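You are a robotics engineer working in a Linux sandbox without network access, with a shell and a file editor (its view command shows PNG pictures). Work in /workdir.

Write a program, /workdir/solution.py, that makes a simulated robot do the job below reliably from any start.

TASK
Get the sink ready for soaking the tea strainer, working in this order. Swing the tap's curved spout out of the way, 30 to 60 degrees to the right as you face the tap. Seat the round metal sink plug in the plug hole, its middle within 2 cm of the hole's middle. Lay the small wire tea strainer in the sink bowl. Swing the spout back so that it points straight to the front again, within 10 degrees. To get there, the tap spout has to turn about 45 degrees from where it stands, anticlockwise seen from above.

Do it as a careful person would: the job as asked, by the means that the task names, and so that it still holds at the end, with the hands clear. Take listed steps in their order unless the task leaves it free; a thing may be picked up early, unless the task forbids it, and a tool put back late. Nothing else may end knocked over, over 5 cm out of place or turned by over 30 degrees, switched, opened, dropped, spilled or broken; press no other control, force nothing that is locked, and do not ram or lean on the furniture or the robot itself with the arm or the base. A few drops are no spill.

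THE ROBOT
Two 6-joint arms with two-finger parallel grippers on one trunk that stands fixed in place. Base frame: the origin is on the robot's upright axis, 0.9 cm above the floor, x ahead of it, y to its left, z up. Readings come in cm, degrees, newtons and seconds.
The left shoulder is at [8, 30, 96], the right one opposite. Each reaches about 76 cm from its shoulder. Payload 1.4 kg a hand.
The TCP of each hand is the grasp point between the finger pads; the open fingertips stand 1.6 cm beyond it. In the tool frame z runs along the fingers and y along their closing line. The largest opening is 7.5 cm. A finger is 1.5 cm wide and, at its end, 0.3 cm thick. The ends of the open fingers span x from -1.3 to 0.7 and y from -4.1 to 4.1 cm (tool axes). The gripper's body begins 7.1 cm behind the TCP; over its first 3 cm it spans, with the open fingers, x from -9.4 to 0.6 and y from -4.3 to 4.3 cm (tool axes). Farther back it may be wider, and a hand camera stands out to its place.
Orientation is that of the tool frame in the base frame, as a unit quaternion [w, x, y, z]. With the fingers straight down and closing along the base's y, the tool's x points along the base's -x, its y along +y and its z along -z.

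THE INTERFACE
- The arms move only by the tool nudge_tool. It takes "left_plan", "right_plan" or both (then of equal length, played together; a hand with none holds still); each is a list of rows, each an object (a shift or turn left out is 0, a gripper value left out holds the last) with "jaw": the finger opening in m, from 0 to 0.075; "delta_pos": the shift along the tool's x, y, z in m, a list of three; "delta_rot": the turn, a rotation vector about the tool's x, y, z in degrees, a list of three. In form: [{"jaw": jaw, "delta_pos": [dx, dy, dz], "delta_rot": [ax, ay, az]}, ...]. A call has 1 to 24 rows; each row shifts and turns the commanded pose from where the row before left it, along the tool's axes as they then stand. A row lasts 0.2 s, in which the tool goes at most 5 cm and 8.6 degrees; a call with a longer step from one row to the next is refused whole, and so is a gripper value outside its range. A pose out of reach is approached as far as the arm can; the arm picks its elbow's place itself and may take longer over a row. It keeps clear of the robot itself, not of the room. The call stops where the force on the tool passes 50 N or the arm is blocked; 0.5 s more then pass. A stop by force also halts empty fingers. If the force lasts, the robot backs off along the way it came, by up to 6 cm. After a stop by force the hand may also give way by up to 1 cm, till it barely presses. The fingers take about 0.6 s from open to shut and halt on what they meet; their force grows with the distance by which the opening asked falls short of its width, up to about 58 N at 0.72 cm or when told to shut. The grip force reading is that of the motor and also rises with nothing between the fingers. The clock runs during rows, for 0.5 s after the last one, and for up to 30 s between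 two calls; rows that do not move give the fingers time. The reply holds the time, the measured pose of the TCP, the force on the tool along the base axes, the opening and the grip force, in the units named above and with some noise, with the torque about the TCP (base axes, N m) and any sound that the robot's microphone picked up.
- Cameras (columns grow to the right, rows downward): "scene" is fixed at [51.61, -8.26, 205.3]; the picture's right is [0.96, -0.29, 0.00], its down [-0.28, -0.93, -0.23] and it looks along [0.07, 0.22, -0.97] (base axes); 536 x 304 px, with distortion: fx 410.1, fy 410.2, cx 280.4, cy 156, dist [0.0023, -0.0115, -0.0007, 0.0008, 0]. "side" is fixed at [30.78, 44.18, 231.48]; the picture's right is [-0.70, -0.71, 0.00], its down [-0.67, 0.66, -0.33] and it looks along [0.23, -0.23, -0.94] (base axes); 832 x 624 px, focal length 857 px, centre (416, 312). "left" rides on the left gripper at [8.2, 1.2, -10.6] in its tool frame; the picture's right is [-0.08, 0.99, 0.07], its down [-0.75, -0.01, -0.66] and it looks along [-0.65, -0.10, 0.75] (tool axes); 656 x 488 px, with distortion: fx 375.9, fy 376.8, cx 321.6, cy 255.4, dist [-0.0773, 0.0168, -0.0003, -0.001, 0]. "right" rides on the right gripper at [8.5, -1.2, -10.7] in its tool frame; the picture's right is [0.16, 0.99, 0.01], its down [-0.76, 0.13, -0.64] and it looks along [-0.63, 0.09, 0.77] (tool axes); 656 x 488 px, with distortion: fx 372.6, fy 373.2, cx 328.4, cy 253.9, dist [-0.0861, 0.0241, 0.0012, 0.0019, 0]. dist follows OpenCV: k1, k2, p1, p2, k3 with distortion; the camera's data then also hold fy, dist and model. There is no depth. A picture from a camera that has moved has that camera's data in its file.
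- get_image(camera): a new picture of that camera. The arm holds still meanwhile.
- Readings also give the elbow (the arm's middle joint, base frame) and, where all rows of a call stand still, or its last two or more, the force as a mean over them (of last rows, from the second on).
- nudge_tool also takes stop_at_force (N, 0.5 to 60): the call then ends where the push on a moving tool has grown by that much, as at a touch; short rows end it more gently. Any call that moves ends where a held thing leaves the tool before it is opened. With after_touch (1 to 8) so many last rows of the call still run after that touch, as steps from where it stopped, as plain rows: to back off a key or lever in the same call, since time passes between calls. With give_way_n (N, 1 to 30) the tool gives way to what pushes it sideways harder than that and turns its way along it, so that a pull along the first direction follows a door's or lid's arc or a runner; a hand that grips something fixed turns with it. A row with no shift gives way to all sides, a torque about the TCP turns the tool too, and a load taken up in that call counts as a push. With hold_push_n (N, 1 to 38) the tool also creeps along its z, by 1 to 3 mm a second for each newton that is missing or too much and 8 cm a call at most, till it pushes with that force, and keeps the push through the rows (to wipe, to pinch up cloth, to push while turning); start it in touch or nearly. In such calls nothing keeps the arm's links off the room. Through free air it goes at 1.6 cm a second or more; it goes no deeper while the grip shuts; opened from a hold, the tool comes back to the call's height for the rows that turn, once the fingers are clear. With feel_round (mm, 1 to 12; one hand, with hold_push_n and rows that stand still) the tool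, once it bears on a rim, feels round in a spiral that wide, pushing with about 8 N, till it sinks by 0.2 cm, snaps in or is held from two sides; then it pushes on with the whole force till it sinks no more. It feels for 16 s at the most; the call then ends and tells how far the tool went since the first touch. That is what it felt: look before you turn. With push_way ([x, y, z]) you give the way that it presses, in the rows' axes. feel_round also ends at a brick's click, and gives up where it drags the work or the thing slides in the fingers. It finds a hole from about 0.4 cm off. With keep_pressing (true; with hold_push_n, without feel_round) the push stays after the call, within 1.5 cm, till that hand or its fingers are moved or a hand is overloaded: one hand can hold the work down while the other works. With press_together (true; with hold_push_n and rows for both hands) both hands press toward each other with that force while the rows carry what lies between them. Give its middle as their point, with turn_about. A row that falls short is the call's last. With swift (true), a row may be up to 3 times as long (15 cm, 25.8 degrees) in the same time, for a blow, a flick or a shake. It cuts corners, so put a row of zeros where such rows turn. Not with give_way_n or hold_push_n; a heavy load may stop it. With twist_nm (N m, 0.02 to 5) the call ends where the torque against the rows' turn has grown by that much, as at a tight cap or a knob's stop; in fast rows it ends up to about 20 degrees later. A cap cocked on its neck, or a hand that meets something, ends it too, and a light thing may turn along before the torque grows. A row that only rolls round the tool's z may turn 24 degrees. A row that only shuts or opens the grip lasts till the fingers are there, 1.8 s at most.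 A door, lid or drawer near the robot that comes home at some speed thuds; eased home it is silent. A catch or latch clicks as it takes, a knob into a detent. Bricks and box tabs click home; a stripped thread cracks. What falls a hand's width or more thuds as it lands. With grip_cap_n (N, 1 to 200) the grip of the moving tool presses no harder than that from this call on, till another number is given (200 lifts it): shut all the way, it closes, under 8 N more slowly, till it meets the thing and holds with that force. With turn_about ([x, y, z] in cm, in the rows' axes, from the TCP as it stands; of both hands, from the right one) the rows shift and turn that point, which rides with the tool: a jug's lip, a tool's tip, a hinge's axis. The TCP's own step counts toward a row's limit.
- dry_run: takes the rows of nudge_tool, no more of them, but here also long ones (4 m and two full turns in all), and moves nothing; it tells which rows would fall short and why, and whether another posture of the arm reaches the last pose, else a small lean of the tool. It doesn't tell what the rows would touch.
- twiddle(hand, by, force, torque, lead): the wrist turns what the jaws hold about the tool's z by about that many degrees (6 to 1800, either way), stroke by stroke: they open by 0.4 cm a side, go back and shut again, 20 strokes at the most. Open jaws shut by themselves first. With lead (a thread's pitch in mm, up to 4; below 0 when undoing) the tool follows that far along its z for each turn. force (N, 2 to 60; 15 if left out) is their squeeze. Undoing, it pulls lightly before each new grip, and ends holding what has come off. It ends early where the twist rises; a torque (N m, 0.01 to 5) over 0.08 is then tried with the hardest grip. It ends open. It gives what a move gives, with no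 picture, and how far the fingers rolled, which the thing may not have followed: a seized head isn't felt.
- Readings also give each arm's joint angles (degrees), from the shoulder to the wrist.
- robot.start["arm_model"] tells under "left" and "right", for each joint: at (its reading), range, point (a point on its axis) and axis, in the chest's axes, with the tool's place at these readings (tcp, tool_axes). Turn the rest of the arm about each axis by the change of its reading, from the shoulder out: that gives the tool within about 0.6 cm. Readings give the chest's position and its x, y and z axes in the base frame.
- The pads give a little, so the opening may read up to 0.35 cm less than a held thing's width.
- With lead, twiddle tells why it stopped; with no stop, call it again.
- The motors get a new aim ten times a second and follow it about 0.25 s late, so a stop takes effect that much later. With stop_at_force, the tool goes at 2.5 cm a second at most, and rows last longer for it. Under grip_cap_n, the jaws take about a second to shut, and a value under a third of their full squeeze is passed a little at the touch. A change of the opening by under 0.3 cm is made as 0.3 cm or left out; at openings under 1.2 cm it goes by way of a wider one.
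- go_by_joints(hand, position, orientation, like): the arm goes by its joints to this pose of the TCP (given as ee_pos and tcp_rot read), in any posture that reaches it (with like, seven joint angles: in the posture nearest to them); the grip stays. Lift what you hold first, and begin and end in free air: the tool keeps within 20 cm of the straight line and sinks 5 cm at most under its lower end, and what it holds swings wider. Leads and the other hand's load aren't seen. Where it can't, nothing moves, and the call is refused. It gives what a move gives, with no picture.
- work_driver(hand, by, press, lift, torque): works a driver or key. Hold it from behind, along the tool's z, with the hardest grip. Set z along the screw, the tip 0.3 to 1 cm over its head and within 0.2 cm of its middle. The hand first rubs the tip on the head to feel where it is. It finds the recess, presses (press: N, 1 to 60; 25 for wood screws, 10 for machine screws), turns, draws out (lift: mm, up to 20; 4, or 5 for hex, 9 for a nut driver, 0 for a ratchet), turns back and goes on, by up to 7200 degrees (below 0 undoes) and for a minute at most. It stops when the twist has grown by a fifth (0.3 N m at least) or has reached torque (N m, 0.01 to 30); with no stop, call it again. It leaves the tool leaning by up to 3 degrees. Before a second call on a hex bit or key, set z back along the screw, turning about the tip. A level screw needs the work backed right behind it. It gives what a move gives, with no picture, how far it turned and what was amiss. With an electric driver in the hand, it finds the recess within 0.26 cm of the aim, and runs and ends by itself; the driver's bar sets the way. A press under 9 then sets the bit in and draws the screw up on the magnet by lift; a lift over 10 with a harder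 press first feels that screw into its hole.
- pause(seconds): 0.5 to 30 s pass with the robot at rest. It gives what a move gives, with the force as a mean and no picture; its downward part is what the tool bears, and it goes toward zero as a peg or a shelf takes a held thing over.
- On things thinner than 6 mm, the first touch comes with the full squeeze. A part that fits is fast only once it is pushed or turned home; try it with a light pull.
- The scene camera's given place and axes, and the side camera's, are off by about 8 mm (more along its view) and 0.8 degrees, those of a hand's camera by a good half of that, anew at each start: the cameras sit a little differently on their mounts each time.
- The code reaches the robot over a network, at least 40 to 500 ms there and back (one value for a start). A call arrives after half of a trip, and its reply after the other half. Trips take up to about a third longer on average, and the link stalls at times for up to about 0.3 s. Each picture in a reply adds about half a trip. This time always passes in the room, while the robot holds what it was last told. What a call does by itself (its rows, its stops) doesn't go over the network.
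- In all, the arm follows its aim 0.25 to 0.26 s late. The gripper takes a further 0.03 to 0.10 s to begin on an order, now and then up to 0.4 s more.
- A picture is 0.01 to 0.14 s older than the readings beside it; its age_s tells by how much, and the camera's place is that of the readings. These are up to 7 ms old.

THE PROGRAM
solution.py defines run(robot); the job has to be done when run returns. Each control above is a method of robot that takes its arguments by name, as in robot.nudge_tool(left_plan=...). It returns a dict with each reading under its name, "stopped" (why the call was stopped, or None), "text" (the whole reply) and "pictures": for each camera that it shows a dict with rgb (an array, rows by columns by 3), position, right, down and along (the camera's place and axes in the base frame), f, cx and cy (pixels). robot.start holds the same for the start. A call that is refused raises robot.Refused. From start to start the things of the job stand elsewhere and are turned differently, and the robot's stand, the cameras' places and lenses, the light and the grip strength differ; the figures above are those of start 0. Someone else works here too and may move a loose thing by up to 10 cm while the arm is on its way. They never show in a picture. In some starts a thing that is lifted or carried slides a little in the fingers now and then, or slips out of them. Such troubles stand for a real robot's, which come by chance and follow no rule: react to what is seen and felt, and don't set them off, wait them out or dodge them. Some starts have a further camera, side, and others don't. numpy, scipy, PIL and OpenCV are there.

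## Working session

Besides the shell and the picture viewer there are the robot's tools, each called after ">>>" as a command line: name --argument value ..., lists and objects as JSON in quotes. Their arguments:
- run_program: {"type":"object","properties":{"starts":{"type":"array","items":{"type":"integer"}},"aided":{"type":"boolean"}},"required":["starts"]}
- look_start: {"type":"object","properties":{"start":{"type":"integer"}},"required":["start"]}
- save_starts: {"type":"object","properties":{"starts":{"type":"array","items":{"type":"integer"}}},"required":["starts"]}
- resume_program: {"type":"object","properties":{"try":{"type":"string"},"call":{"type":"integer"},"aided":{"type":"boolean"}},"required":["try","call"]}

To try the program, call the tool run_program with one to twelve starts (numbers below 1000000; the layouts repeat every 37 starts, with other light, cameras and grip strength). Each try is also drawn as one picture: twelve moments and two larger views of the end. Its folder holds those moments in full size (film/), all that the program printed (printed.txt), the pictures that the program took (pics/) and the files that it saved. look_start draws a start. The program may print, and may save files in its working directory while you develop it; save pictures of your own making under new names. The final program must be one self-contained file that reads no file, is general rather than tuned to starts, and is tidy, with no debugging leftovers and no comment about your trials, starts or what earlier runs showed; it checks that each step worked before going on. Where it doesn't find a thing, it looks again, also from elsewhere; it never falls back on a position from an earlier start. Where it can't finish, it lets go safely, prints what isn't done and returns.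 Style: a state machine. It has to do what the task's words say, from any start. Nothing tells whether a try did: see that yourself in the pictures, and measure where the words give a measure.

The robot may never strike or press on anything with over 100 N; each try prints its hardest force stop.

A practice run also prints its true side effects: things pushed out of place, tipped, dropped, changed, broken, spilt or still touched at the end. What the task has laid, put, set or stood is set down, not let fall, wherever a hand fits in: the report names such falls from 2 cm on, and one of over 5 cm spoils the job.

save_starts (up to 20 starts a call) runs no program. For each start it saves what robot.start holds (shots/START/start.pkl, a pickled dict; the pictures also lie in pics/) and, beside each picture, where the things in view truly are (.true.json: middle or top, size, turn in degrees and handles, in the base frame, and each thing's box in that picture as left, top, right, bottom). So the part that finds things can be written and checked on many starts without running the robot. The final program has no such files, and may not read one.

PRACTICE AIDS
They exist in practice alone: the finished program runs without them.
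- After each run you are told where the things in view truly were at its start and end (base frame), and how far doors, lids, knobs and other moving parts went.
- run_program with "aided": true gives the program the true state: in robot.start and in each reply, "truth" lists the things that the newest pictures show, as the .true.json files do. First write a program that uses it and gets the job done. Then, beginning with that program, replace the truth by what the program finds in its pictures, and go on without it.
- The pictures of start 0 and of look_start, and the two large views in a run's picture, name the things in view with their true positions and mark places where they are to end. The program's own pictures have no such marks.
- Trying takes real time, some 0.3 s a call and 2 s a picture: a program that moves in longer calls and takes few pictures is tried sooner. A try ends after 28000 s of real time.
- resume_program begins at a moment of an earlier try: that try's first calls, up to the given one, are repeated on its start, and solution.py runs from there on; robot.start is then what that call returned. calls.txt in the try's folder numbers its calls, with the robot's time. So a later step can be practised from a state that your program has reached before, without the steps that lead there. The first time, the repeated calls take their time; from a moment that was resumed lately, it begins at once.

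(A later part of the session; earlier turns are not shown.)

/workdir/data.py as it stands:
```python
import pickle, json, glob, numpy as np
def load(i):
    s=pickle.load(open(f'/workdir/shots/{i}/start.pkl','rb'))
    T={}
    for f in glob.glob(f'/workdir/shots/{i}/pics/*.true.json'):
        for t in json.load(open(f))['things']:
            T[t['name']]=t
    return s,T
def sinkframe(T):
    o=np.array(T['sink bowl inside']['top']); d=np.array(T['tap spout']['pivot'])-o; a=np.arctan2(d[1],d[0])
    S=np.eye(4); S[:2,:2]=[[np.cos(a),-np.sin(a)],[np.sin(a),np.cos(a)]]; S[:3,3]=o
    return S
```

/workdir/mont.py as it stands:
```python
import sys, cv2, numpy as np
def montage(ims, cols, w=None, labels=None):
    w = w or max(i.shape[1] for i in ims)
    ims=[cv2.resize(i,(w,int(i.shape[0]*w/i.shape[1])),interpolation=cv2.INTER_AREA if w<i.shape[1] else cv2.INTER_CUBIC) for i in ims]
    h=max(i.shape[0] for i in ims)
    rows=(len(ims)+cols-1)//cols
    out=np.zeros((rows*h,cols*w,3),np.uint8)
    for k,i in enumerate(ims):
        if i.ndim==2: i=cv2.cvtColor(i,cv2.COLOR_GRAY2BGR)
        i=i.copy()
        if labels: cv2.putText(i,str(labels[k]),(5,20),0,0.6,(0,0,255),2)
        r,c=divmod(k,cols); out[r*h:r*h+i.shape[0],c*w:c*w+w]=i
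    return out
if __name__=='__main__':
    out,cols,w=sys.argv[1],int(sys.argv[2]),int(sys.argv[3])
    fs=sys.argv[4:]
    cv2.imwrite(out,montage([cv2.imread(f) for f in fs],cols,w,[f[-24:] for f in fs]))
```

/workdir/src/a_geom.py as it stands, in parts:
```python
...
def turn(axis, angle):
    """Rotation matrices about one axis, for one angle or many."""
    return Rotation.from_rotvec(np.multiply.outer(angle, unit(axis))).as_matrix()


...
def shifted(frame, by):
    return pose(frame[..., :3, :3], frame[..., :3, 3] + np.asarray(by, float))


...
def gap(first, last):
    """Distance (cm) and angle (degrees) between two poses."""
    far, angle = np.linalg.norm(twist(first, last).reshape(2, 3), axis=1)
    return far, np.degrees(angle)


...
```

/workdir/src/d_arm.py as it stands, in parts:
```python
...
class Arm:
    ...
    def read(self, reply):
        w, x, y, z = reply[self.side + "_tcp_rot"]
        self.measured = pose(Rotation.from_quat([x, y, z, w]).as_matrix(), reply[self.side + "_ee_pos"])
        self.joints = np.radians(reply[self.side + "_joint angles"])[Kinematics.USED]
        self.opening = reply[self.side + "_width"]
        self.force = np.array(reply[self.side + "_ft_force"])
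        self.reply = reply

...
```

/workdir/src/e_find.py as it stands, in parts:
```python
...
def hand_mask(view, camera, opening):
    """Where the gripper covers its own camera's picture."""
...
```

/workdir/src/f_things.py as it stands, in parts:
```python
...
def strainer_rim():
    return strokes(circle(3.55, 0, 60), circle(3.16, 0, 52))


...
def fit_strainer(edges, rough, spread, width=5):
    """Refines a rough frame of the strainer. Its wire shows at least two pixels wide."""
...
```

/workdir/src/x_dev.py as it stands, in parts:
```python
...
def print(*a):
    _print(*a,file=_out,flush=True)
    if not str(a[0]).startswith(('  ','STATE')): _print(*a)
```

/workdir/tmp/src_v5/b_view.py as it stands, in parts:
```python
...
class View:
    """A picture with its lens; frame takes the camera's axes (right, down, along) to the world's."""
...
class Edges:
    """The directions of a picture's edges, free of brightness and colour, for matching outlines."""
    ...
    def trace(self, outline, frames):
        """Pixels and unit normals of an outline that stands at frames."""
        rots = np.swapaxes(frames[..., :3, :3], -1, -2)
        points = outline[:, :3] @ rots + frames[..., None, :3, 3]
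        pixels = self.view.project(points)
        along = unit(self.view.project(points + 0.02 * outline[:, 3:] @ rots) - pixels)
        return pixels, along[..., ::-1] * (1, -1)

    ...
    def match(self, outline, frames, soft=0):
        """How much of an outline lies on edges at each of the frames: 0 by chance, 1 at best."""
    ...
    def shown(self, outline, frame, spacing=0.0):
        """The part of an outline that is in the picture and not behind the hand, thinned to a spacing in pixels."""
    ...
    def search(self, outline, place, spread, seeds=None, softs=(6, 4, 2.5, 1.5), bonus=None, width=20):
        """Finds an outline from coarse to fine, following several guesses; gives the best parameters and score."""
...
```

>>> run_program --starts '[3009,3010,3011,3012,3013,3014,3015,3016,3017,3018,3019,3020]' --aided true

```text
start 3009: the program ran to its end; ended at 243 s after 81 calls; force stops 0; side effects: none; picture: runs/038_start3009/film.png
truly, at the start (base frame, cm): tap spout middle [79.1, 30.0, 119.0], turned to 0.0 degrees (shut 0.0, open 60.0); plug middle [55.5, 39.5, 76.1], turned 7.0 degrees; kitchen sink plug hole top [66.4, 29.4, 74.8], turned -88.0 degrees; tea strainer middle [62.1, -6.6, 94.2], turned 102.0 degrees; sink bowl inside top [63.4, 29.3, 74.8], turned -88.0 degrees; sponge middle [49.2, -22.7, 93.4]; dish cloth middle [56.8, -59.1, 91.9], its own corners [[39.6, -45.1, 91.9], [42.8, -75.2, 91.9], [73.1, -72.5, 91.9], [69.9, -42.5, 91.9]], 100% lying open; dish brush middle [60.3, -32.2, 93.8], turned 14.0 degrees; top sink unit drawer middle [59.9, -48.9, 79.5], slid to 0.0 (shut 0.0, open 47.5)
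truly, at the end (base frame, cm): tap spout middle [79.1, 29.6, 119.0], turned to 3.1 degrees (shut 0.0, open 60.0); plug middle [66.7, 29.5, 76.2], turned -58.0 degrees; kitchen sink plug hole top [66.4, 29.4, 74.8], turned -88.0 degrees; tea strainer middle [61.7, 42.2, 77.2], turned -150.0 degrees; sink bowl inside top [63.4, 29.3, 74.8], turned -88.0 degrees; sponge middle [49.2, -22.7, 93.4]; dish brush middle [60.3, -32.2, 93.8], turned 14.0 degrees
truly, parts that move: tap spout turns from 0 (shut) to 60 (open) degrees: 0 at the start, 0 to 44.4 on the way, 3.1 at the end; top sink unit drawer slides from 0 (shut) to 475 (open) mm: 0 at the start, 0 to 0 on the way, 0 at the end; tap lever turns from 0 (shut) to 40 (open) degrees: 0 at the start, 0 to 0 on the way, 0 at the end; left sink unit sink cupboard door turns from 0 (shut) to 94 (open) degrees: 0 at the start, 0 to 0 on the way, 0 at the end
Done.

start 3010: the program ran to its end; ended at 234 s after 79 calls; force stops 0; side effects: none; picture: runs/038_start3010/film.png
truly, at the start (base frame, cm): tap spout middle [78.2, 17.9, 118.0], turned to 0.0 degrees (shut 0.0, open 60.0); plug middle [66.9, 28.4, 75.1], turned -140.0 degrees; kitchen sink plug hole top [65.5, 17.5, 73.8], turned -88.0 degrees; tea strainer middle [64.9, -20.5, 93.1], turned -49.0 degrees; sink bowl inside top [62.5, 17.4, 73.8], turned -88.0 degrees; sponge middle [41.7, -30.0, 92.4]; dish brush middle [55.9, -47.8, 92.7], turned 18.0 degrees; dish cloth middle [54.6, -70.8, 90.8], its own corners [[37.6, -56.5, 90.8], [40.3, -86.7, 90.9], [70.6, -84.5, 90.8], [67.9, -54.4, 90.8]], 100% lying open; top sink unit drawer middle [57.8, -60.7, 78.4], slid to 0.0 (shut 0.0, open 47.5)
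truly, at the end (base frame, cm): tap spout middle [78.3, 17.5, 118.0], turned to 3.2 degrees (shut 0.0, open 60.0); plug middle [65.2, 17.5, 75.1], turned -153.0 degrees; kitchen sink plug hole top [65.5, 17.5, 73.8], turned -88.0 degrees; tea strainer middle [61.1, 10.7, 76.1], turned -37.0 degrees; sink bowl inside top [62.5, 17.4, 73.8], turned -88.0 degrees; sponge middle [41.7, -30.0, 92.4]
truly, parts that move: tap spout turns from 0 (shut) to 60 (open) degrees: 0 at the start, -0.2 to 46.1 on the way, 3.2 at the end; top sink unit drawer slides from 0 (shut) to 475 (open) mm: 0 at the start, 0 to 0 on the way, 0 at the end; tap lever turns from 0 (shut) to 40 (open) degrees: 0 at the start, 0 to 0 on the way, 0 at the end
Done.

start 3011: the program ran to its end; ended at 236 s after 79 calls; force stops 0; side effects: none; picture: runs/038_start3011/film.png
truly, at the start (base frame, cm): tap spout middle [81.2, 15.4, 117.7], turned to 0.0 degrees (shut 0.0, open 60.0); plug middle [68.3, 13.6, 74.9], turned -85.0 degrees; kitchen sink plug hole top [68.5, 15.9, 73.5], turned -92.0 degrees; tea strainer middle [56.6, -13.9, 92.9], turned 176.0 degrees; sink bowl inside top [65.5, 16.0, 73.5], turned -92.0 degrees; sponge middle [49.7, -33.1, 92.1]; dish brush middle [58.1, -39.9, 92.5], turned 24.0 degrees; dish cloth middle [51.8, -71.5, 90.6], its own corners [[35.8, -56.2, 90.6], [36.5, -86.4, 90.6], [66.9, -86.3, 90.6], [66.2, -56.0, 90.6]], 100% lying open; top sink unit drawer middle [55.7, -61.7, 78.2], slid to 0.0 (shut 0.0, open 47.5)
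truly, at the end (base frame, cm): tap spout middle [81.2, 15.0, 117.7], turned to 2.8 degrees (shut 0.0, open 60.0); plug middle [68.5, 16.0, 75.1], turned -86.0 degrees; kitchen sink plug hole top [68.5, 15.9, 73.5], turned -92.0 degrees; tea strainer middle [62.0, 10.9, 75.9], turned 157.0 degrees; sink bowl inside top [65.5, 16.0, 73.5], turned -92.0 degrees; sponge middle [49.7, -33.1, 92.1]; dish brush middle [58.1, -39.9, 92.5], turned 24.0 degrees
truly, parts that move: tap spout turns from 0 (shut) to 60 (open) degrees: 0 at the start, 0 to 46.5 on the way, 2.8 at the end; top sink unit drawer slides from 0 (shut) to 475 (open) mm: 0 at the start, 0 to 0 on the way, 0 at the end; tap lever turns from 0 (shut) to 40 (open) degrees: 0 at the start, 0 to 0 on the way, 0 at the end; right sink unit sink cupboard door turns from 0 (shut) to 94 (open) degrees: 0 at the start, 0 to 0 on the way, 0 at the end
Done.

start 3012: the program ran to its end; ended at 442 s after 133 calls; force stops 0; side effects: none; picture: runs/038_start3012/film.png
truly, at the start (base frame, cm): tap spout middle [79.8, 20.5, 118.5], turned to 0.0 degrees (shut 0.0, open 60.0); plug middle [52.2, 36.5, 75.7], turned -114.0 degrees; kitchen sink plug hole top [67.1, 20.1, 74.3], turned -88.0 degrees; tea strainer middle [64.4, -23.1, 93.7], turned 23.0 degrees; sink bowl inside top [64.1, 20.0, 74.3], turned -88.0 degrees; sponge middle [45.9, -30.1, 92.9]; dish brush middle [56.8, -39.3, 93.3], turned 22.0 degrees; dish cloth middle [56.4, -68.2, 91.4], its own corners [[39.4, -54.0, 91.4], [42.2, -84.2, 91.4], [72.5, -81.9, 91.4], [69.7, -51.8, 91.4]], 100% lying open
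truly, at the end (base frame, cm): tap spout middle [79.8, 20.1, 118.5], turned to 3.1 degrees (shut 0.0, open 60.0); plug middle [67.2, 20.1, 75.7], turned 132.0 degrees; kitchen sink plug hole top [67.1, 20.1, 74.3], turned -88.0 degrees; tea strainer middle [55.5, 14.4, 76.7], turned -79.0 degrees; sink bowl inside top [64.1, 20.0, 74.3], turned -88.0 degrees; sponge middle [45.9, -30.1, 92.9]; dish brush middle [56.8, -39.3, 93.3], turned 22.0 degrees
truly, parts that move: tap spout turns from 0 (shut) to 60 (open) degrees: 0 at the start, -0.1 to 46 on the way, 3.1 at the end; tap lever turns from 0 (shut) to 40 (open) degrees: 0 at the start, 0 to 0 on the way, 0 at the end; left sink unit sink cupboard door turns from 0 (shut) to 94 (open) degrees: 0 at the start, 0 to 0 on the way, 0 at the end
Setback in take_plug: the plug does not show where it was
Setback in seat_plug: the left arm was stopped: stopped in row 8 (left hand): the held thing left the tool; the commanded pose is now the measured one
Setback in take_strainer: the strainer does not show where it was
Done.

start 3013: the program ran to its end; ended at 347 s after 101 calls; force stops 0; side effects: none; picture: runs/038_start3013/film.png
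truly, at the start (base frame, cm): tap spout middle [80.5, 21.7, 118.7], turned to 0.0 degrees (shut 0.0, open 60.0); plug middle [62.3, 27.3, 75.8], turned 172.0 degrees; kitchen sink plug hole top [67.8, 22.2, 74.4], turned -92.0 degrees; tea strainer middle [61.5, -21.2, 93.8], turned 150.0 degrees; sink bowl inside top [64.8, 22.3, 74.4], turned -92.0 degrees; sponge middle [49.5, -25.2, 93.1]; dish cloth middle [51.2, -65.3, 91.5], its own corners [[35.1, -49.9, 91.5], [35.9, -80.2, 91.6], [66.3, -80.0, 91.5], [65.5, -49.8, 91.5]], 100% lying open; dish brush middle [57.0, -36.7, 93.4], turned 32.0 degrees; top sink unit drawer middle [55.1, -55.4, 79.1], slid to 0.0 (shut 0.0, open 47.5)
truly, at the end (base frame, cm): tap spout middle [80.5, 21.1, 118.7], turned to 4.4 degrees (shut 0.0, open 60.0); plug middle [68.1, 22.3, 75.8], turned 124.0 degrees; kitchen sink plug hole top [67.8, 22.2, 74.4], turned -92.0 degrees; tea strainer middle [55.9, 25.9, 76.8], turned 79.0 degrees; sink bowl inside top [64.8, 22.3, 74.4], turned -92.0 degrees; sponge middle [49.5, -25.2, 93.1]; dish brush middle [57.0, -36.7, 93.4], turned 32.0 degrees
truly, parts that move: tap spout turns from 0 (shut) to 60 (open) degrees: 0 at the start, -0.3 to 45.1 on the way, 4.4 at the end; top sink unit drawer slides from 0 (shut) to 475 (open) mm: 0 at the start, 0 to 0 on the way, 0 at the end; tap lever turns from 0 (shut) to 40 (open) degrees: 0 at the start, 0 to 0 on the way, 0 at the end; left sink unit sink cupboard door turns from 0 (shut) to 94 (open) degrees: 0 at the start, 0 to 0 on the way, 0 at the end
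Done.

start 3014: the program ran to its end; ended at 244 s after 78 calls; force stops 0; side effects: none; picture: runs/038_start3014/film.png
truly, at the start (base frame, cm): tap spout middle [76.7, 19.6, 118.3], turned to 0.0 degrees (shut 0.0, open 60.0); plug middle [64.9, 37.6, 75.4], turned -47.0 degrees; kitchen sink plug hole top [64.0, 19.7, 74.1], turned -90.0 degrees; tea strainer middle [60.9, -19.0, 93.5], turned -28.0 degrees; sink bowl inside top [61.0, 19.7, 74.1], turned -90.0 degrees; sponge middle [37.3, -29.8, 92.7]; dish brush middle [53.0, -44.5, 93.1], turned -18.0 degrees; dish cloth middle [50.3, -68.3, 91.2], its own corners [[33.8, -53.5, 91.2], [35.5, -83.7, 91.2], [65.9, -82.5, 91.2], [64.1, -52.3, 91.2]], 100% lying open; tap lever middle [84.5, 13.6, 98.3], turned to 0.0 degrees (shut 0.0, open 40.0); top sink unit drawer middle [53.9, -58.3, 78.8], slid to 0.0 (shut 0.0, open 47.5)
truly, at the end (base frame, cm): tap spout middle [76.7, 19.3, 118.3], turned to 2.1 degrees (shut 0.0, open 60.0); plug middle [63.7, 19.5, 75.5], turned -72.0 degrees; kitchen sink plug hole top [64.0, 19.7, 74.1], turned -90.0 degrees; tea strainer middle [52.4, 13.7, 76.5], turned 72.0 degrees; sink bowl inside top [61.0, 19.7, 74.1], turned -90.0 degrees; sponge middle [37.3, -29.8, 92.7]; dish brush middle [53.0, -44.5, 93.1], turned -18.0 degrees
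truly, parts that move: tap spout turns from 0 (shut) to 60 (open) degrees: 0 at the start, 0 to 45.6 on the way, 2.1 at the end; tap lever turns from 0 (shut) to 40 (open) degrees: 0 at the start, 0 to 0 on the way, 0 at the end; top sink unit drawer slides from 0 (shut) to 475 (open) mm: 0 at the start, 0 to 0 on the way, 0 at the end; left sink unit sink cupboard door turns from 0 (shut) to 94 (open) degrees: 0 at the start, 0 to 0 on the way, 0 at the end; right sink unit sink cupboard door turns from 0 (shut) to 94 (open) degrees: 0 at the start, 0 to 0 on the way, 0 at the end
Done.

start 3015: the program ran to its end; ended at 297 s after 102 calls; force stops 0; side effects: none; picture: runs/038_start3015/film.png
truly, at the start (base frame, cm): tap spout middle [81.5, 15.5, 117.4], turned to 0.0 degrees (shut 0.0, open 60.0); plug middle [64.1, 29.1, 74.5], turned -45.0 degrees; kitchen sink plug hole top [68.9, 16.8, 73.2], turned -96.0 degrees; tea strainer middle [61.9, -24.3, 92.5], turned -22.0 degrees; sink bowl inside top [65.9, 17.1, 73.2], turned -96.0 degrees; sponge middle [49.4, -30.0, 91.8]; dish brush middle [54.0, -44.8, 92.1], turned -23.0 degrees; dish cloth middle [46.4, -69.3, 90.2], its own corners [[31.4, -53.0, 90.2], [30.1, -83.2, 90.3], [60.5, -85.1, 90.2], [61.8, -54.8, 90.2]], 100% lying open; top sink unit drawer middle [50.9, -59.8, 77.8], slid to 0.0 (shut 0.0, open 47.5)
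truly, at the end (base frame, cm): tap spout middle [81.5, 14.7, 117.4], turned to 5.5 degrees (shut 0.0, open 60.0); plug middle [69.1, 16.5, 74.5], turned -113.0 degrees; kitchen sink plug hole top [68.9, 16.8, 73.2], turned -96.0 degrees; tea strainer middle [59.5, 9.9, 75.5], turned -76.0 degrees; sink bowl inside top [65.9, 17.1, 73.2], turned -96.0 degrees; sponge middle [49.4, -30.0, 91.8]; dish brush middle [54.0, -44.8, 92.1], turned -23.0 degrees
truly, parts that move: tap spout turns from 0 (shut) to 60 (open) degrees: 0 at the start, -0.6 to 45.2 on the way, 5.5 at the end; top sink unit drawer slides from 0 (shut) to 475 (open) mm: 0 at the start, 0 to 0 on the way, 0 at the end; tap lever turns from 0 (shut) to 40 (open) degrees: 0 at the start, 0 to 0 on the way, 0 at the end; left sink unit sink cupboard door turns from 0 (shut) to 94 (open) degrees: 0 at the start, 0 to 0 on the way, 0 at the end; right sink unit sink cupboard door turns from 0 (shut) to 94 (open) degrees: 0 at the start, 0 to 0 on the way, 0 at the end
Setback in take_strainer: the strainer does not show where it was
Done.

start 3016: the program ran to its end; ended at 219 s after 73 calls; force stops 0; side effects: none; picture: runs/038_start3016/film.png
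truly, at the start (base frame, cm): tap spout middle [58.4, 72.8, 118.8], turned to 0.0 degrees (shut 0.0, open 60.0); plug middle [40.7, 63.3, 75.9], turned -155.0 degrees; kitchen sink plug hole top [48.5, 64.8, 74.6], turned -51.0 degrees; tea strainer middle [72.0, 31.8, 93.9], turned -53.0 degrees; sink bowl inside top [46.2, 62.9, 74.6], turned -51.0 degrees
truly, at the end (base frame, cm): tap spout middle [58.6, 72.5, 118.8], turned to 2.7 degrees (shut 0.0, open 60.0); plug middle [48.3, 65.1, 75.9], turned -148.0 degrees; kitchen sink plug hole top [48.5, 64.8, 74.6], turned -51.0 degrees; tea strainer middle [33.0, 63.3, 76.9], turned 77.0 degrees; sink bowl inside top [46.2, 62.9, 74.6], turned -51.0 degrees
truly, parts that move: tap spout turns from 0 (shut) to 60 (open) degrees: 0 at the start, 0 to 46.8 on the way, 2.7 at the end; tap lever turns from 0 (shut) to 40 (open) degrees: 0 at the start, 0 to 0 on the way, 0 at the end; left sink unit sink cupboard door turns from 0 (shut) to 94 (open) degrees: 0 at the start, 0 to 0 on the way, 0 at the end; top sink unit drawer slides from 0 (shut) to 475 (open) mm: 0 at the start, 0 to 0 on the way, 0 at the end; second sink unit drawer slides from 0 (shut) to 475 (open) mm: 0 at the start, 0 to 0 on the way, 0 at the end
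Done.

start 3017: the program ran to its end; ended at 230 s after 76 calls; force stops 0; side effects: none; picture: runs/038_start3017/film.png
truly, at the start (base frame, cm): tap spout middle [74.6, 52.2, 118.8], turned to 0.0 degrees (shut 0.0, open 60.0); plug middle [63.4, 48.0, 76.0], turned -156.0 degrees; kitchen sink plug hole top [61.9, 51.3, 74.6], turned -86.0 degrees; tea strainer middle [62.6, 15.3, 94.0], turned 132.0 degrees; sink bowl inside top [58.9, 51.0, 74.6], turned -86.0 degrees; sponge middle [43.5, 6.9, 93.2]; dish cloth middle [55.3, -37.5, 91.7], its own corners [[37.6, -24.1, 91.7], [41.7, -54.0, 91.7], [71.9, -50.4, 91.7], [67.8, -20.5, 91.7]], 100% lying open
truly, at the end (base frame, cm): tap spout middle [74.6, 52.1, 118.8], turned to 1.2 degrees (shut 0.0, open 60.0); plug middle [61.3, 51.1, 76.0], turned -163.0 degrees; kitchen sink plug hole top [61.9, 51.3, 74.6], turned -86.0 degrees; tea strainer middle [50.0, 50.7, 77.0], turned -75.0 degrees; sink bowl inside top [58.9, 51.0, 74.6], turned -86.0 degrees; dish cloth middle [55.3, -37.5, 91.7], its own corners [[37.6, -24.1, 91.7], [41.7, -54.0, 91.7], [71.9, -50.4, 91.7], [67.8, -20.5, 91.7]], 100% lying open; sponge middle [43.5, 6.9, 93.2]
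truly, parts that move: tap spout turns from 0 (shut) to 60 (open) degrees: 0 at the start, 0 to 44.6 on the way, 1.2 at the end; tap lever turns from 0 (shut) to 40 (open) degrees: 0 at the start, 0 to 0 on the way, 0 at the end; top sink unit drawer slides from 0 (shut) to 475 (open) mm: 0 at the start, 0 to 0 on the way, 0 at the end; left sink unit sink cupboard door turns from 0 (shut) to 94 (open) degrees: 0 at the start, 0 to 0 on the way, 0 at the end; right sink unit sink cupboard door turns from 0 (shut) to 94 (open) degrees: 0 at the start, 0 to 0 on the way, 0 at the end
Setback in take_strainer: the strainer does not show where it was
Done.

start 3018: the program ran to its end; ended at 236 s after 79 calls; force stops 0; side effects: none; picture: runs/038_start3018/film.png
truly, at the start (base frame, cm): tap spout middle [77.1, 13.6, 118.2], turned to 0.0 degrees (shut 0.0, open 60.0); plug middle [62.6, 12.6, 75.3], turned -91.0 degrees; kitchen sink plug hole top [64.4, 13.8, 74.0], turned -91.0 degrees; tea strainer middle [55.3, -19.0, 93.3], turned -154.0 degrees; sink bowl inside top [61.4, 13.9, 74.0], turned -91.0 degrees; sponge middle [40.2, -34.8, 92.6]; dish brush middle [56.2, -44.9, 92.9], turned 12.0 degrees; dish cloth middle [49.1, -73.8, 91.0], its own corners [[32.8, -58.7, 91.1], [34.0, -89.0, 91.1], [64.4, -88.3, 91.1], [63.2, -58.1, 91.1]], 100% lying open; top sink unit drawer middle [52.8, -63.9, 78.6], slid to 0.0 (shut 0.0, open 47.5)
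truly, at the end (base frame, cm): tap spout middle [77.1, 13.2, 118.2], turned to 2.7 degrees (shut 0.0, open 60.0); plug middle [64.3, 14.1, 75.4], turned -109.0 degrees; kitchen sink plug hole top [64.4, 13.8, 74.0], turned -91.0 degrees; tea strainer middle [52.5, 10.5, 76.3], turned -111.0 degrees; sink bowl inside top [61.4, 13.9, 74.0], turned -91.0 degrees; sponge middle [40.2, -34.8, 92.6]
truly, parts that move: tap spout turns from 0 (shut) to 60 (open) degrees: 0 at the start, -0.4 to 45.8 on the way, 2.7 at the end; top sink unit drawer slides from 0 (shut) to 475 (open) mm: 0 at the start, 0 to 0 on the way, 0 at the end; tap lever turns from 0 (shut) to 40 (open) degrees: 0 at the start, 0 to 0 on the way, 0 at the end
Done.

start 3019: the program ran to its end; ended at 270 s after 91 calls; force stops 0; side effects: none; picture: runs/038_start3019/film.png
truly, at the start (base frame, cm): tap spout middle [76.6, 24.2, 117.6], turned to 0.0 degrees (shut 0.0, open 60.0); plug middle [52.0, 16.6, 74.7], turned -38.0 degrees; kitchen sink plug hole top [64.0, 23.3, 73.4], turned -86.0 degrees; tea strainer middle [65.1, -11.7, 92.7], turned 175.0 degrees; sink bowl inside top [61.0, 23.1, 73.4], turned -86.0 degrees; sponge middle [42.5, -23.3, 92.0]; dish brush middle [60.1, -33.5, 92.3], turned 53.0 degrees; top sink unit drawer middle [59.9, -55.2, 78.0], slid to 0.0 (shut 0.0, open 47.5); tap lever middle [84.9, 18.9, 97.5], turned to 0.0 degrees (shut 0.0, open 40.0); dish cloth middle [57.2, -65.5, 90.4], its own corners [[39.5, -52.0, 90.4], [43.6, -82.0, 90.5], [73.8, -78.4, 90.4], [69.7, -48.5, 90.4]], 100% lying open; second sink unit drawer middle [59.9, -55.2, 63.5], slid to 0.0 (shut 0.0, open 47.5)
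truly, at the end (base frame, cm): tap spout middle [76.7, 23.9, 117.6], turned to 2.7 degrees (shut 0.0, open 60.0); plug middle [64.2, 23.2, 74.7], turned 4.0 degrees; kitchen sink plug hole top [64.0, 23.3, 73.4], turned -86.0 degrees; tea strainer middle [67.0, 10.0, 75.7], turned 163.0 degrees; sink bowl inside top [61.0, 23.1, 73.4], turned -86.0 degrees; sponge middle [42.5, -23.3, 92.0]; dish brush middle [60.1, -33.5, 92.3], turned 53.0 degrees
truly, parts that move: tap spout turns from 0 (shut) to 60 (open) degrees: 0 at the start, -1.1 to 45.8 on the way, 2.7 at the end; top sink unit drawer slides from 0 (shut) to 475 (open) mm: 0 at the start, 0 to 0 on the way, 0 at the end; tap lever turns from 0 (shut) to 40 (open) degrees: 0 at the start, 0 to 0 on the way, 0 at the end; second sink unit drawer slides from 0 (shut) to 475 (open) mm: 0 at the start, 0 to 0 on the way, 0 at the end; right sink unit sink cupboard door turns from 0 (shut) to 94 (open) degrees: 0 at the start, 0 to 0 on the way, 0 at the end
Setback in take_strainer: the strainer does not show where it was
Done.

start 3020: the program ran to its end; ended at 383 s after 113 calls; force stops 0; side effects: none; picture: runs/038_start3020/film.png
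truly, at the start (base frame, cm): tap spout middle [58.1, 73.2, 118.8], turned to 0.0 degrees (shut 0.0, open 60.0); plug middle [45.3, 65.6, 75.9], turned -93.0 degrees; kitchen sink plug hole top [48.2, 65.3, 74.5], turned -51.0 degrees; tea strainer middle [73.3, 35.4, 93.9], turned -8.0 degrees; sink bowl inside top [45.8, 63.4, 74.5], turned -51.0 degrees
truly, at the end (base frame, cm): tap spout middle [58.3, 73.0, 118.8], turned to 2.5 degrees (shut 0.0, open 60.0); plug middle [48.4, 65.1, 75.9], turned 123.0 degrees; kitchen sink plug hole top [48.2, 65.3, 74.5], turned -51.0 degrees; tea strainer middle [37.3, 63.9, 76.9], turned 126.0 degrees; sink bowl inside top [45.8, 63.4, 74.5], turned -51.0 degrees
truly, parts that move: tap spout turns from 0 (shut) to 60 (open) degrees: 0 at the start, -0.8 to 46.3 on the way, 2.5 at the end; tap lever turns from 0 (shut) to 40 (open) degrees: 0 at the start, 0 to 0 on the way, 0 at the end; top sink unit drawer slides from 0 (shut) to 475 (open) mm: 0 at the start, 0 to 0 on the way, 0 at the end; right sink unit sink cupboard door turns from 0 (shut) to 94 (open) degrees: 0 at the start, 0 to 0 on the way, 0 at the end; left sink unit sink cupboard door turns from 0 (shut) to 94 (open) degrees: 0 at the start, 0 to 0 on the way, 0 at the end
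Setback in take_strainer: the fingers missed the strainer
Setback in take_strainer: the strainer does not show where it was
Setback in lay_strainer: the left arm was stopped: stopped in row 6 (left hand): the held thing left the tool; the commanded pose is now the measured one
Done.
```

```bash
cd /workdir; python chk.py 038 | sed 's/ sink [^l]*l/ l/; s/spout [0-9 ]*;//' | cut -c1-200; sed -n '/STATE take_strainer/,/STATE check/p' runs/038_start3020/trace.txt | grep -v "plan right inf\|^     travel.* cl[0-9.]* $\|release" | sed 's/array//g; s/ lag [^F]*F [^w]*/ /' | awk '/^   look/{printf "%s %s", $2,$3; next}{print}' | cut -c1-120
```

```text
3009 KAApTSpstLscBB look>=0.54 cl 2.0 A release F 14 s travel w 2.24 1.9 0.78 2.24
     plug 80 76 62 62 84 78; str 63 64 59; fit 82 62; 
3010 KAApTSpstLscBB look>=0.40 cl 1.1 L release F 10 L settle w 2.26 1.92 0.65 2.26
     plug 85 68 71 71 70 58; str 85 90 71; fit 82 70; 
3011 KAApTSpstLscBB look>=0.43 cl 1.7 L release F 10 c travel w 2.28 1.95 0.89 2.28
     plug 70 68 62 71 72 62 59; str 49 72 76; fit 69 71(1.4); 
3012 KAApT!pTS!SpTSpstLst!stLscBB look>=0.48 cl 1.0 T set_jaw F 12 t settle w 2.21 1.97 1.95 1.73 1.73 2.26
     plug 65 75 71 18(0.9) 74 65 70 80 60 65 65 67; str 70 79 65 79 69; fit 44 37 79 32 82 48;  S:travel:stopped in row 8 (left hand): the held thing left the tool; the comman
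3013 KAApTSpstLstLscBB look>=0.49 cl 2.0 S release F 17 A glide w 2.18 1.96 1.73 1.73 2.28
     plug 95 86 57 62 68 69; str 82 84 85 71; fit 76 47 45 40; 
3014 KAApTSpstLscBB look>=0.48 cl 1.3 S glide F 16 B set_jaw w 2.2 1.97 0.61 2.26
     plug 68 59 67 53(0.9) 52 47; str 61 72(0.9) 56; fit 75(0.7) 69(0.7); 
3015 KAApTSpst!stLstLscBB look>=0.53 cl 2.2 S release F 16 s travel w 2.22 1.95 1.74 1.71 2.28
     plug 35(17.8) 87 82 74 74 66 76; str 59 78 74 73 60; fit 51 33(1.0) 53 30(0.9) 68 38; 
3016 KAApTSpstLscBB look>=0.00 cl 1.6 A release F 9 S travel w 2.18 1.98 0.48 2.21
     plug 89 77 73 64 67 82; str 56 61 56; fit 56 71; 
3017 KAApTSpst!stLscBB look>=0.47 cl 1.2 B release F 15 S travel w 2.2 1.91 1.71 2.12
     plug 83 86 58 60 62 71; str 73 78 73 70; fit 29 29 48(0.7); 
3018 KAApTSpstLscBB look>=0.33 cl 2.1 B set_jaw F 16 S travel w 2.22 1.98 1.73 2.26
     plug 76 52 58 68 55 65 79; str 79 82 58; fit 82 65; 
3019 KAApTSpst!stLscBB look>=0.53 cl 2.0 A set_jaw F 14 s travel w 2.22 1.98 1.35 2.25
     plug 98 86 63 59 58 55; str 68 83 89 67; fit 70 32(0.9) 73 63; 
3020 KAApTSpst!st!stL!LstLscBB look>=0.00 cl 0.5 t set_jaw F 14 A glide w 2.24 1.94 0.24 1.67 1.73 2.21
     plug 96 74 76 82 68 65 69; str 74 80 83 76 54 69; fit 68(0.8) 46 52 32 58 48 41 40;  L:glide:stopped in row 6 (left hand): the held thing left the tool; the comman
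STATE take_strainer
   plan left 6.6 [  1.3 -36.7  19. ] y-27 p50 l0 1.7304611094353466
12 0.73   FOUND fit 0.68 (([  3.2, -38.7,  19.8]), -47, 1) truth (([  3.9, -39.1,  19.8]), -47, 0)
     settle l t154 [  0.1 -36.1  22. ] y-27 p49 l-0 w 4.22 0.1 cl4.1 
13 9.00   FOUND fit 0.46 (([  3.7, -38.9,  19.7]), -46, 1) truth (([  3.9, -39.1,  19.8]), -47, 0)
     settle l t157 [  1.  -36.4  18.7] y-27 p50 l0 w 4.22 0.0 cl0.7 
     set_jaw l t160 [  1.2 -36.4  18.9] y-27 p50 l0 w 0.24 31.2 cl0.8 
Setback in take_strainer: the fingers missed the strainer
STATE find_strainer
14 0.00   FOUND str 0.83 (([  2.9, -40.4,  19.8]), -67, 1) truth (([  3.1, -40.2,  19.8]), -67, 3)
STATE take_strainer
   plan left 10.0 [  1.6 -37.6  18.9] y-47 p50 l0 1.7168934388508161
15 0.65   FOUND fit 0.52 (([  2.7, -39.9,  19.6]), -67, 1) truth (([  3.1, -40.2,  19.8]), -67, 3)
     settle l t187 [  0.7 -36.3  21.8] y-47 p49 l-0 w 4.22 0.1 cl3.8 
16 9.00   FOUND fit 0.32 (([  2.7, -39.7,  19.8]), -67, 1) truth (([  3.1, -40.2,  19.8]), -67, 3)
Setback in take_strainer: the strainer does not show where it was
STATE find_strainer
17 0.81   FOUND str 0.76 (([  3. , -40. ,  19.7]), -67, 1) truth (([  3.1, -40.2,  19.8]), -67, 3)
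STATE take_strainer
   plan left 9.4 [  1.8 -37.1  18.9] y-47 p50 l0 1.7255459029719493
18 0.77   FOUND fit 0.58 (([  2.6, -39.9,  19.7]), -67, 1) truth (([  3.1, -40.2,  19.8]), -67, 3)
     settle l t214 [  0.8 -36.5  22.4] y-48 p51 l0 w 4.22 0.1 cl4.2 
19 9.00   FOUND fit 0.48 (([  2.7, -40. ,  19.6]), -67, 1) truth (([  3.1, -40.2,  19.8]), -67, 3)
     settle l t218 [  1.5 -36.9  18.5] y-48 p50 l-0 w 4.22 0.3 cl0.5 
     set_jaw l t221 [  1.6 -37.2  18.5] y-48 p50 l-0 w 1.67 27.8 cl0.5 
STATE lay_strainer
     glide l t224 [  1.3 -36.8  19.7] y-47 p49 l-0 w 1.67 27.6 cl1.9 
20 0.54     settle l t239 [-8.1 -2.1  3.7] y-90 p42 l-3 w 1.67 27.3 cl4.5 
     settle l t242 [-8.  -2.2  2.5] y-90 p42 l-2 w 1.63 27.5 cl3.9 
     glide l t244 [-8.2 -2.3  1.9] y-91 p43 l-3 w 0.24 26.6 cl3.0 stopped in row 6 (left hand): the held thing left the 
Setback in lay_strainer: the left arm was stopped: stopped in row 6 (left hand): the held thing left the tool; the comma
STATE lay_strainer
STATE find_strainer
21 0.54   FOUND str 0.54 (([-11. ,  -4.8,   3.1]), -132, 1) truth (([-10.7,  -4.9,   2.8]), -131, 3)
STATE take_strainer
   plan left 1.9 [-8.9 -2.5  2.4] y58 p-10 l0 1.7356125575369394
22 0.60   FOUND fit 0.41 (([-10.3,  -4.7,   2.4]), -131, 1) truth (([-10.7,  -4.9,   2.8]), -131, 3)
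     settle l t273 [-8.5 -2.1  4.9] y59 p-10 l0 w 4.22 0.1 cl2.5 
23 9.00   FOUND fit 0.40 (([-10.2,  -4.7,   2.5]), -131, 1) truth (([-10.7,  -4.9,   2.8]), -131, 3)
     settle l t277 [-8.3 -2.2  1.6] y59 p-10 l0 w 4.22 0.0 cl2.6 
     set_jaw l t280 [-8.3 -2.3  1.6] y59 p-10 l0 w 1.73 28.2 cl2.6 
STATE lay_strainer
     glide l t283 [-8.5 -2.3  3.5] y59 p-11 l1 w 1.73 28.7 cl2.5 
24 0.34     settle l t313 [-6.2  2.4  2.9] y-90 p-10 l1 w 1.73 27.9 cl4.2 
     settle l t316 [-6.3  2.3  1.9] y-91 p-10 l1 w 1.73 28.3 cl3.1 
     glide l t319 [-6.3  2.4  1.8] y-91 p-11 l1 w 1.73 28.5 cl3.1 
STATE find_strainer
25 0.62   FOUND str 0.69 (([-6.4,  5.3,  2.4]), 88, 1) truth (([-6.3,  5.7,  2.8]), 87, 2)
STATE check_plug
```

```bash
cd /workdir && export OMP_NUM_THREADS=1 OPENBLAS_NUM_THREADS=1; cat > grips.py <<'EOF'
import glob,re,sys,collections
G=collections.defaultdict(list)
for d in sorted(glob.glob('runs/0*')):
    if int(d[5:8])<int(sys.argv[1]): continue
    try: L=open(d+'/trace.txt').read().split('\n')
    except Exception: continue
    st='';plans={};cur=None
    for l in L:
        t=l.split()
        if not t: continue
        if t[0]=='STATE': st=t[1]
        if t[0]=='FOUND' and t[1]=='str': yaw=int(re.search(r'\]\), (-?\d+)',l)[1])
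        m=re.search(r'plan (\w)\w+ (\S+) \[.*\] y(\S+) p(\S+) l(\S+) (\S+)',l)
        if m: plans[m[1]]=[float(x) for x in m.groups()[1:]]
        if st=='take_strainer' and t[0]=='set_jaw' and t[1] in plans and float(re.search(r' w \S+ (\S+)',l)[1])>5:
            c,y,p,le,w=plans[t[1]]; sk=abs((y-yaw+90)%180-90)
            key=('rim',abs(round(le/12))*12) if w==.5 else ('handle',round(sk/10)*10)
            cur=[d[5:8]+'_'+d.split('start')[1],p,float(re.search(r' w (\S+)',l)[1]),None]; G[key].append(cur)
        if st=='lay_strainer' and cur and t[0] in('glide','settle','travel'): cur[3]=float(re.search(r' w (\S+)',l)[1])
for k in sorted(G):
    ok=[c for c in G[k] if c[3] and (c[3]>1.68 if k[0]=='handle' else c[3]>.1)]
    print(k,len(ok),'ok',*(['%.1f'%c[3] for c in ok] if k[0]=='rim' else []),'| bad',*['%s p%d %s>%s'%tuple(c) for c in G[k] if c not in ok])
EOF
python grips.py 19; cat > t49.py <<'EOF'
from dev import *
rows=[];neg=[];rng=np.random.default_rng(0)
for d in sorted(glob.glob('runs/038_*')):
    L=pickle.load(open(d+'/log.pkl','rb'))
    for i,l in enumerate(L):
        if l['tag'] in('take_strainer',) and l['found']:
            kind,F,sc=l['found'][0]; v=View(l['pic']); v.frame=l['true']@l['cam']; e=Edges(v,hand_mask(v,l['cam'],l['w']))
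            def f(F):
                o=e.shown(strainer_rim(),F); return e.match(o,F)[0] if len(o) else 0,len(o)/112
            rows.append((*f(F),sc,int(d[-4:])))
            for _ in range(2):
                G=shifted(F,turn(Z,rng.uniform(0,7))@X*rng.uniform(4,7)); G2,_=fit_strainer(e,G,(0.5, 0.5, 0.3, 0.02, 0.01, 0.02))
                if gap(G2,F)[0]>1.5 and f(G2)[1]>.25: neg.append(f(G2))
print(*['%.2f/%.2f/%.2f@%d'%r for r in sorted(rows)[:14]]); print(len(neg),*['%.2f/%.2f'%r for r in sorted(neg)[-10:]])
EOF
python t49.py
```

```text
('handle', 0) 58 ok | bad 019_28 p15 1.67>1.67 026_2038 p25 1.74>0.0 032_2003 p25 1.75>0.0 032_2013 p35 1.74>0.0 032_2019 p40 1.73>0.0 032_2022 p35 1.74>0.0 032_2026 p20 1.74>0.0
('handle', 10) 9 ok | bad 032_2009 p40 1.7>1.66
('handle', 20) 6 ok | bad 032_2009 p40 1.73>0.0 032_2026 p45 1.71>1.68 038_3020 p50 0.24>None 038_3020 p50 1.67>0.24
('rim', 0) 27 ok 0.6 0.4 0.5 0.6 0.5 0.6 0.7 0.6 0.7 0.4 0.3 0.6 0.5 0.6 0.2 0.6 0.3 0.6 0.6 0.5 0.5 0.6 0.6 0.7 0.5 0.6 0.6 | bad 021_12 p50 1.47>None 023_2010 p50 0.59>0.0 028_2091 p50 0.0>None 028_2091 p45 1.99>None
('rim', 12) 8 ok 0.5 0.6 0.2 0.7 0.6 0.7 0.5 0.9 | bad 037_3003 p44 0.0>None
('rim', 24) 8 ok 0.6 0.5 0.2 0.4 0.5 0.5 0.5 1.3 | bad 033_2076 p45 0.0>None
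('rim', 36) 0 ok | bad 031_2091 p46 0.0>None
('rim', 72) 0 ok | bad 033_2097 p92 0.0>None
-0.01/0.79/0.56@3016 0.32/1.00/0.32@3019 0.47/1.00/0.47@3013 0.52/1.00/0.52@3020 0.52/0.60/0.32@3020 0.54/0.58/0.32@3012 0.54/0.54/0.30@3015 0.55/0.60/0.37@3012 0.58/1.00/0.58@3020 0.58/0.54/0.33@3015 0.58/0.87/0.51@3015 0.59/0.71/0.44@3012 0.59/0.79/0.48@3020 0.60/0.46/0.29@3017
83 0.34/1.00 0.35/0.81 0.38/0.89 0.41/1.00 0.41/0.58 0.49/0.93 0.49/0.97 0.51/1.00 0.61/0.97 0.64/1.00
```

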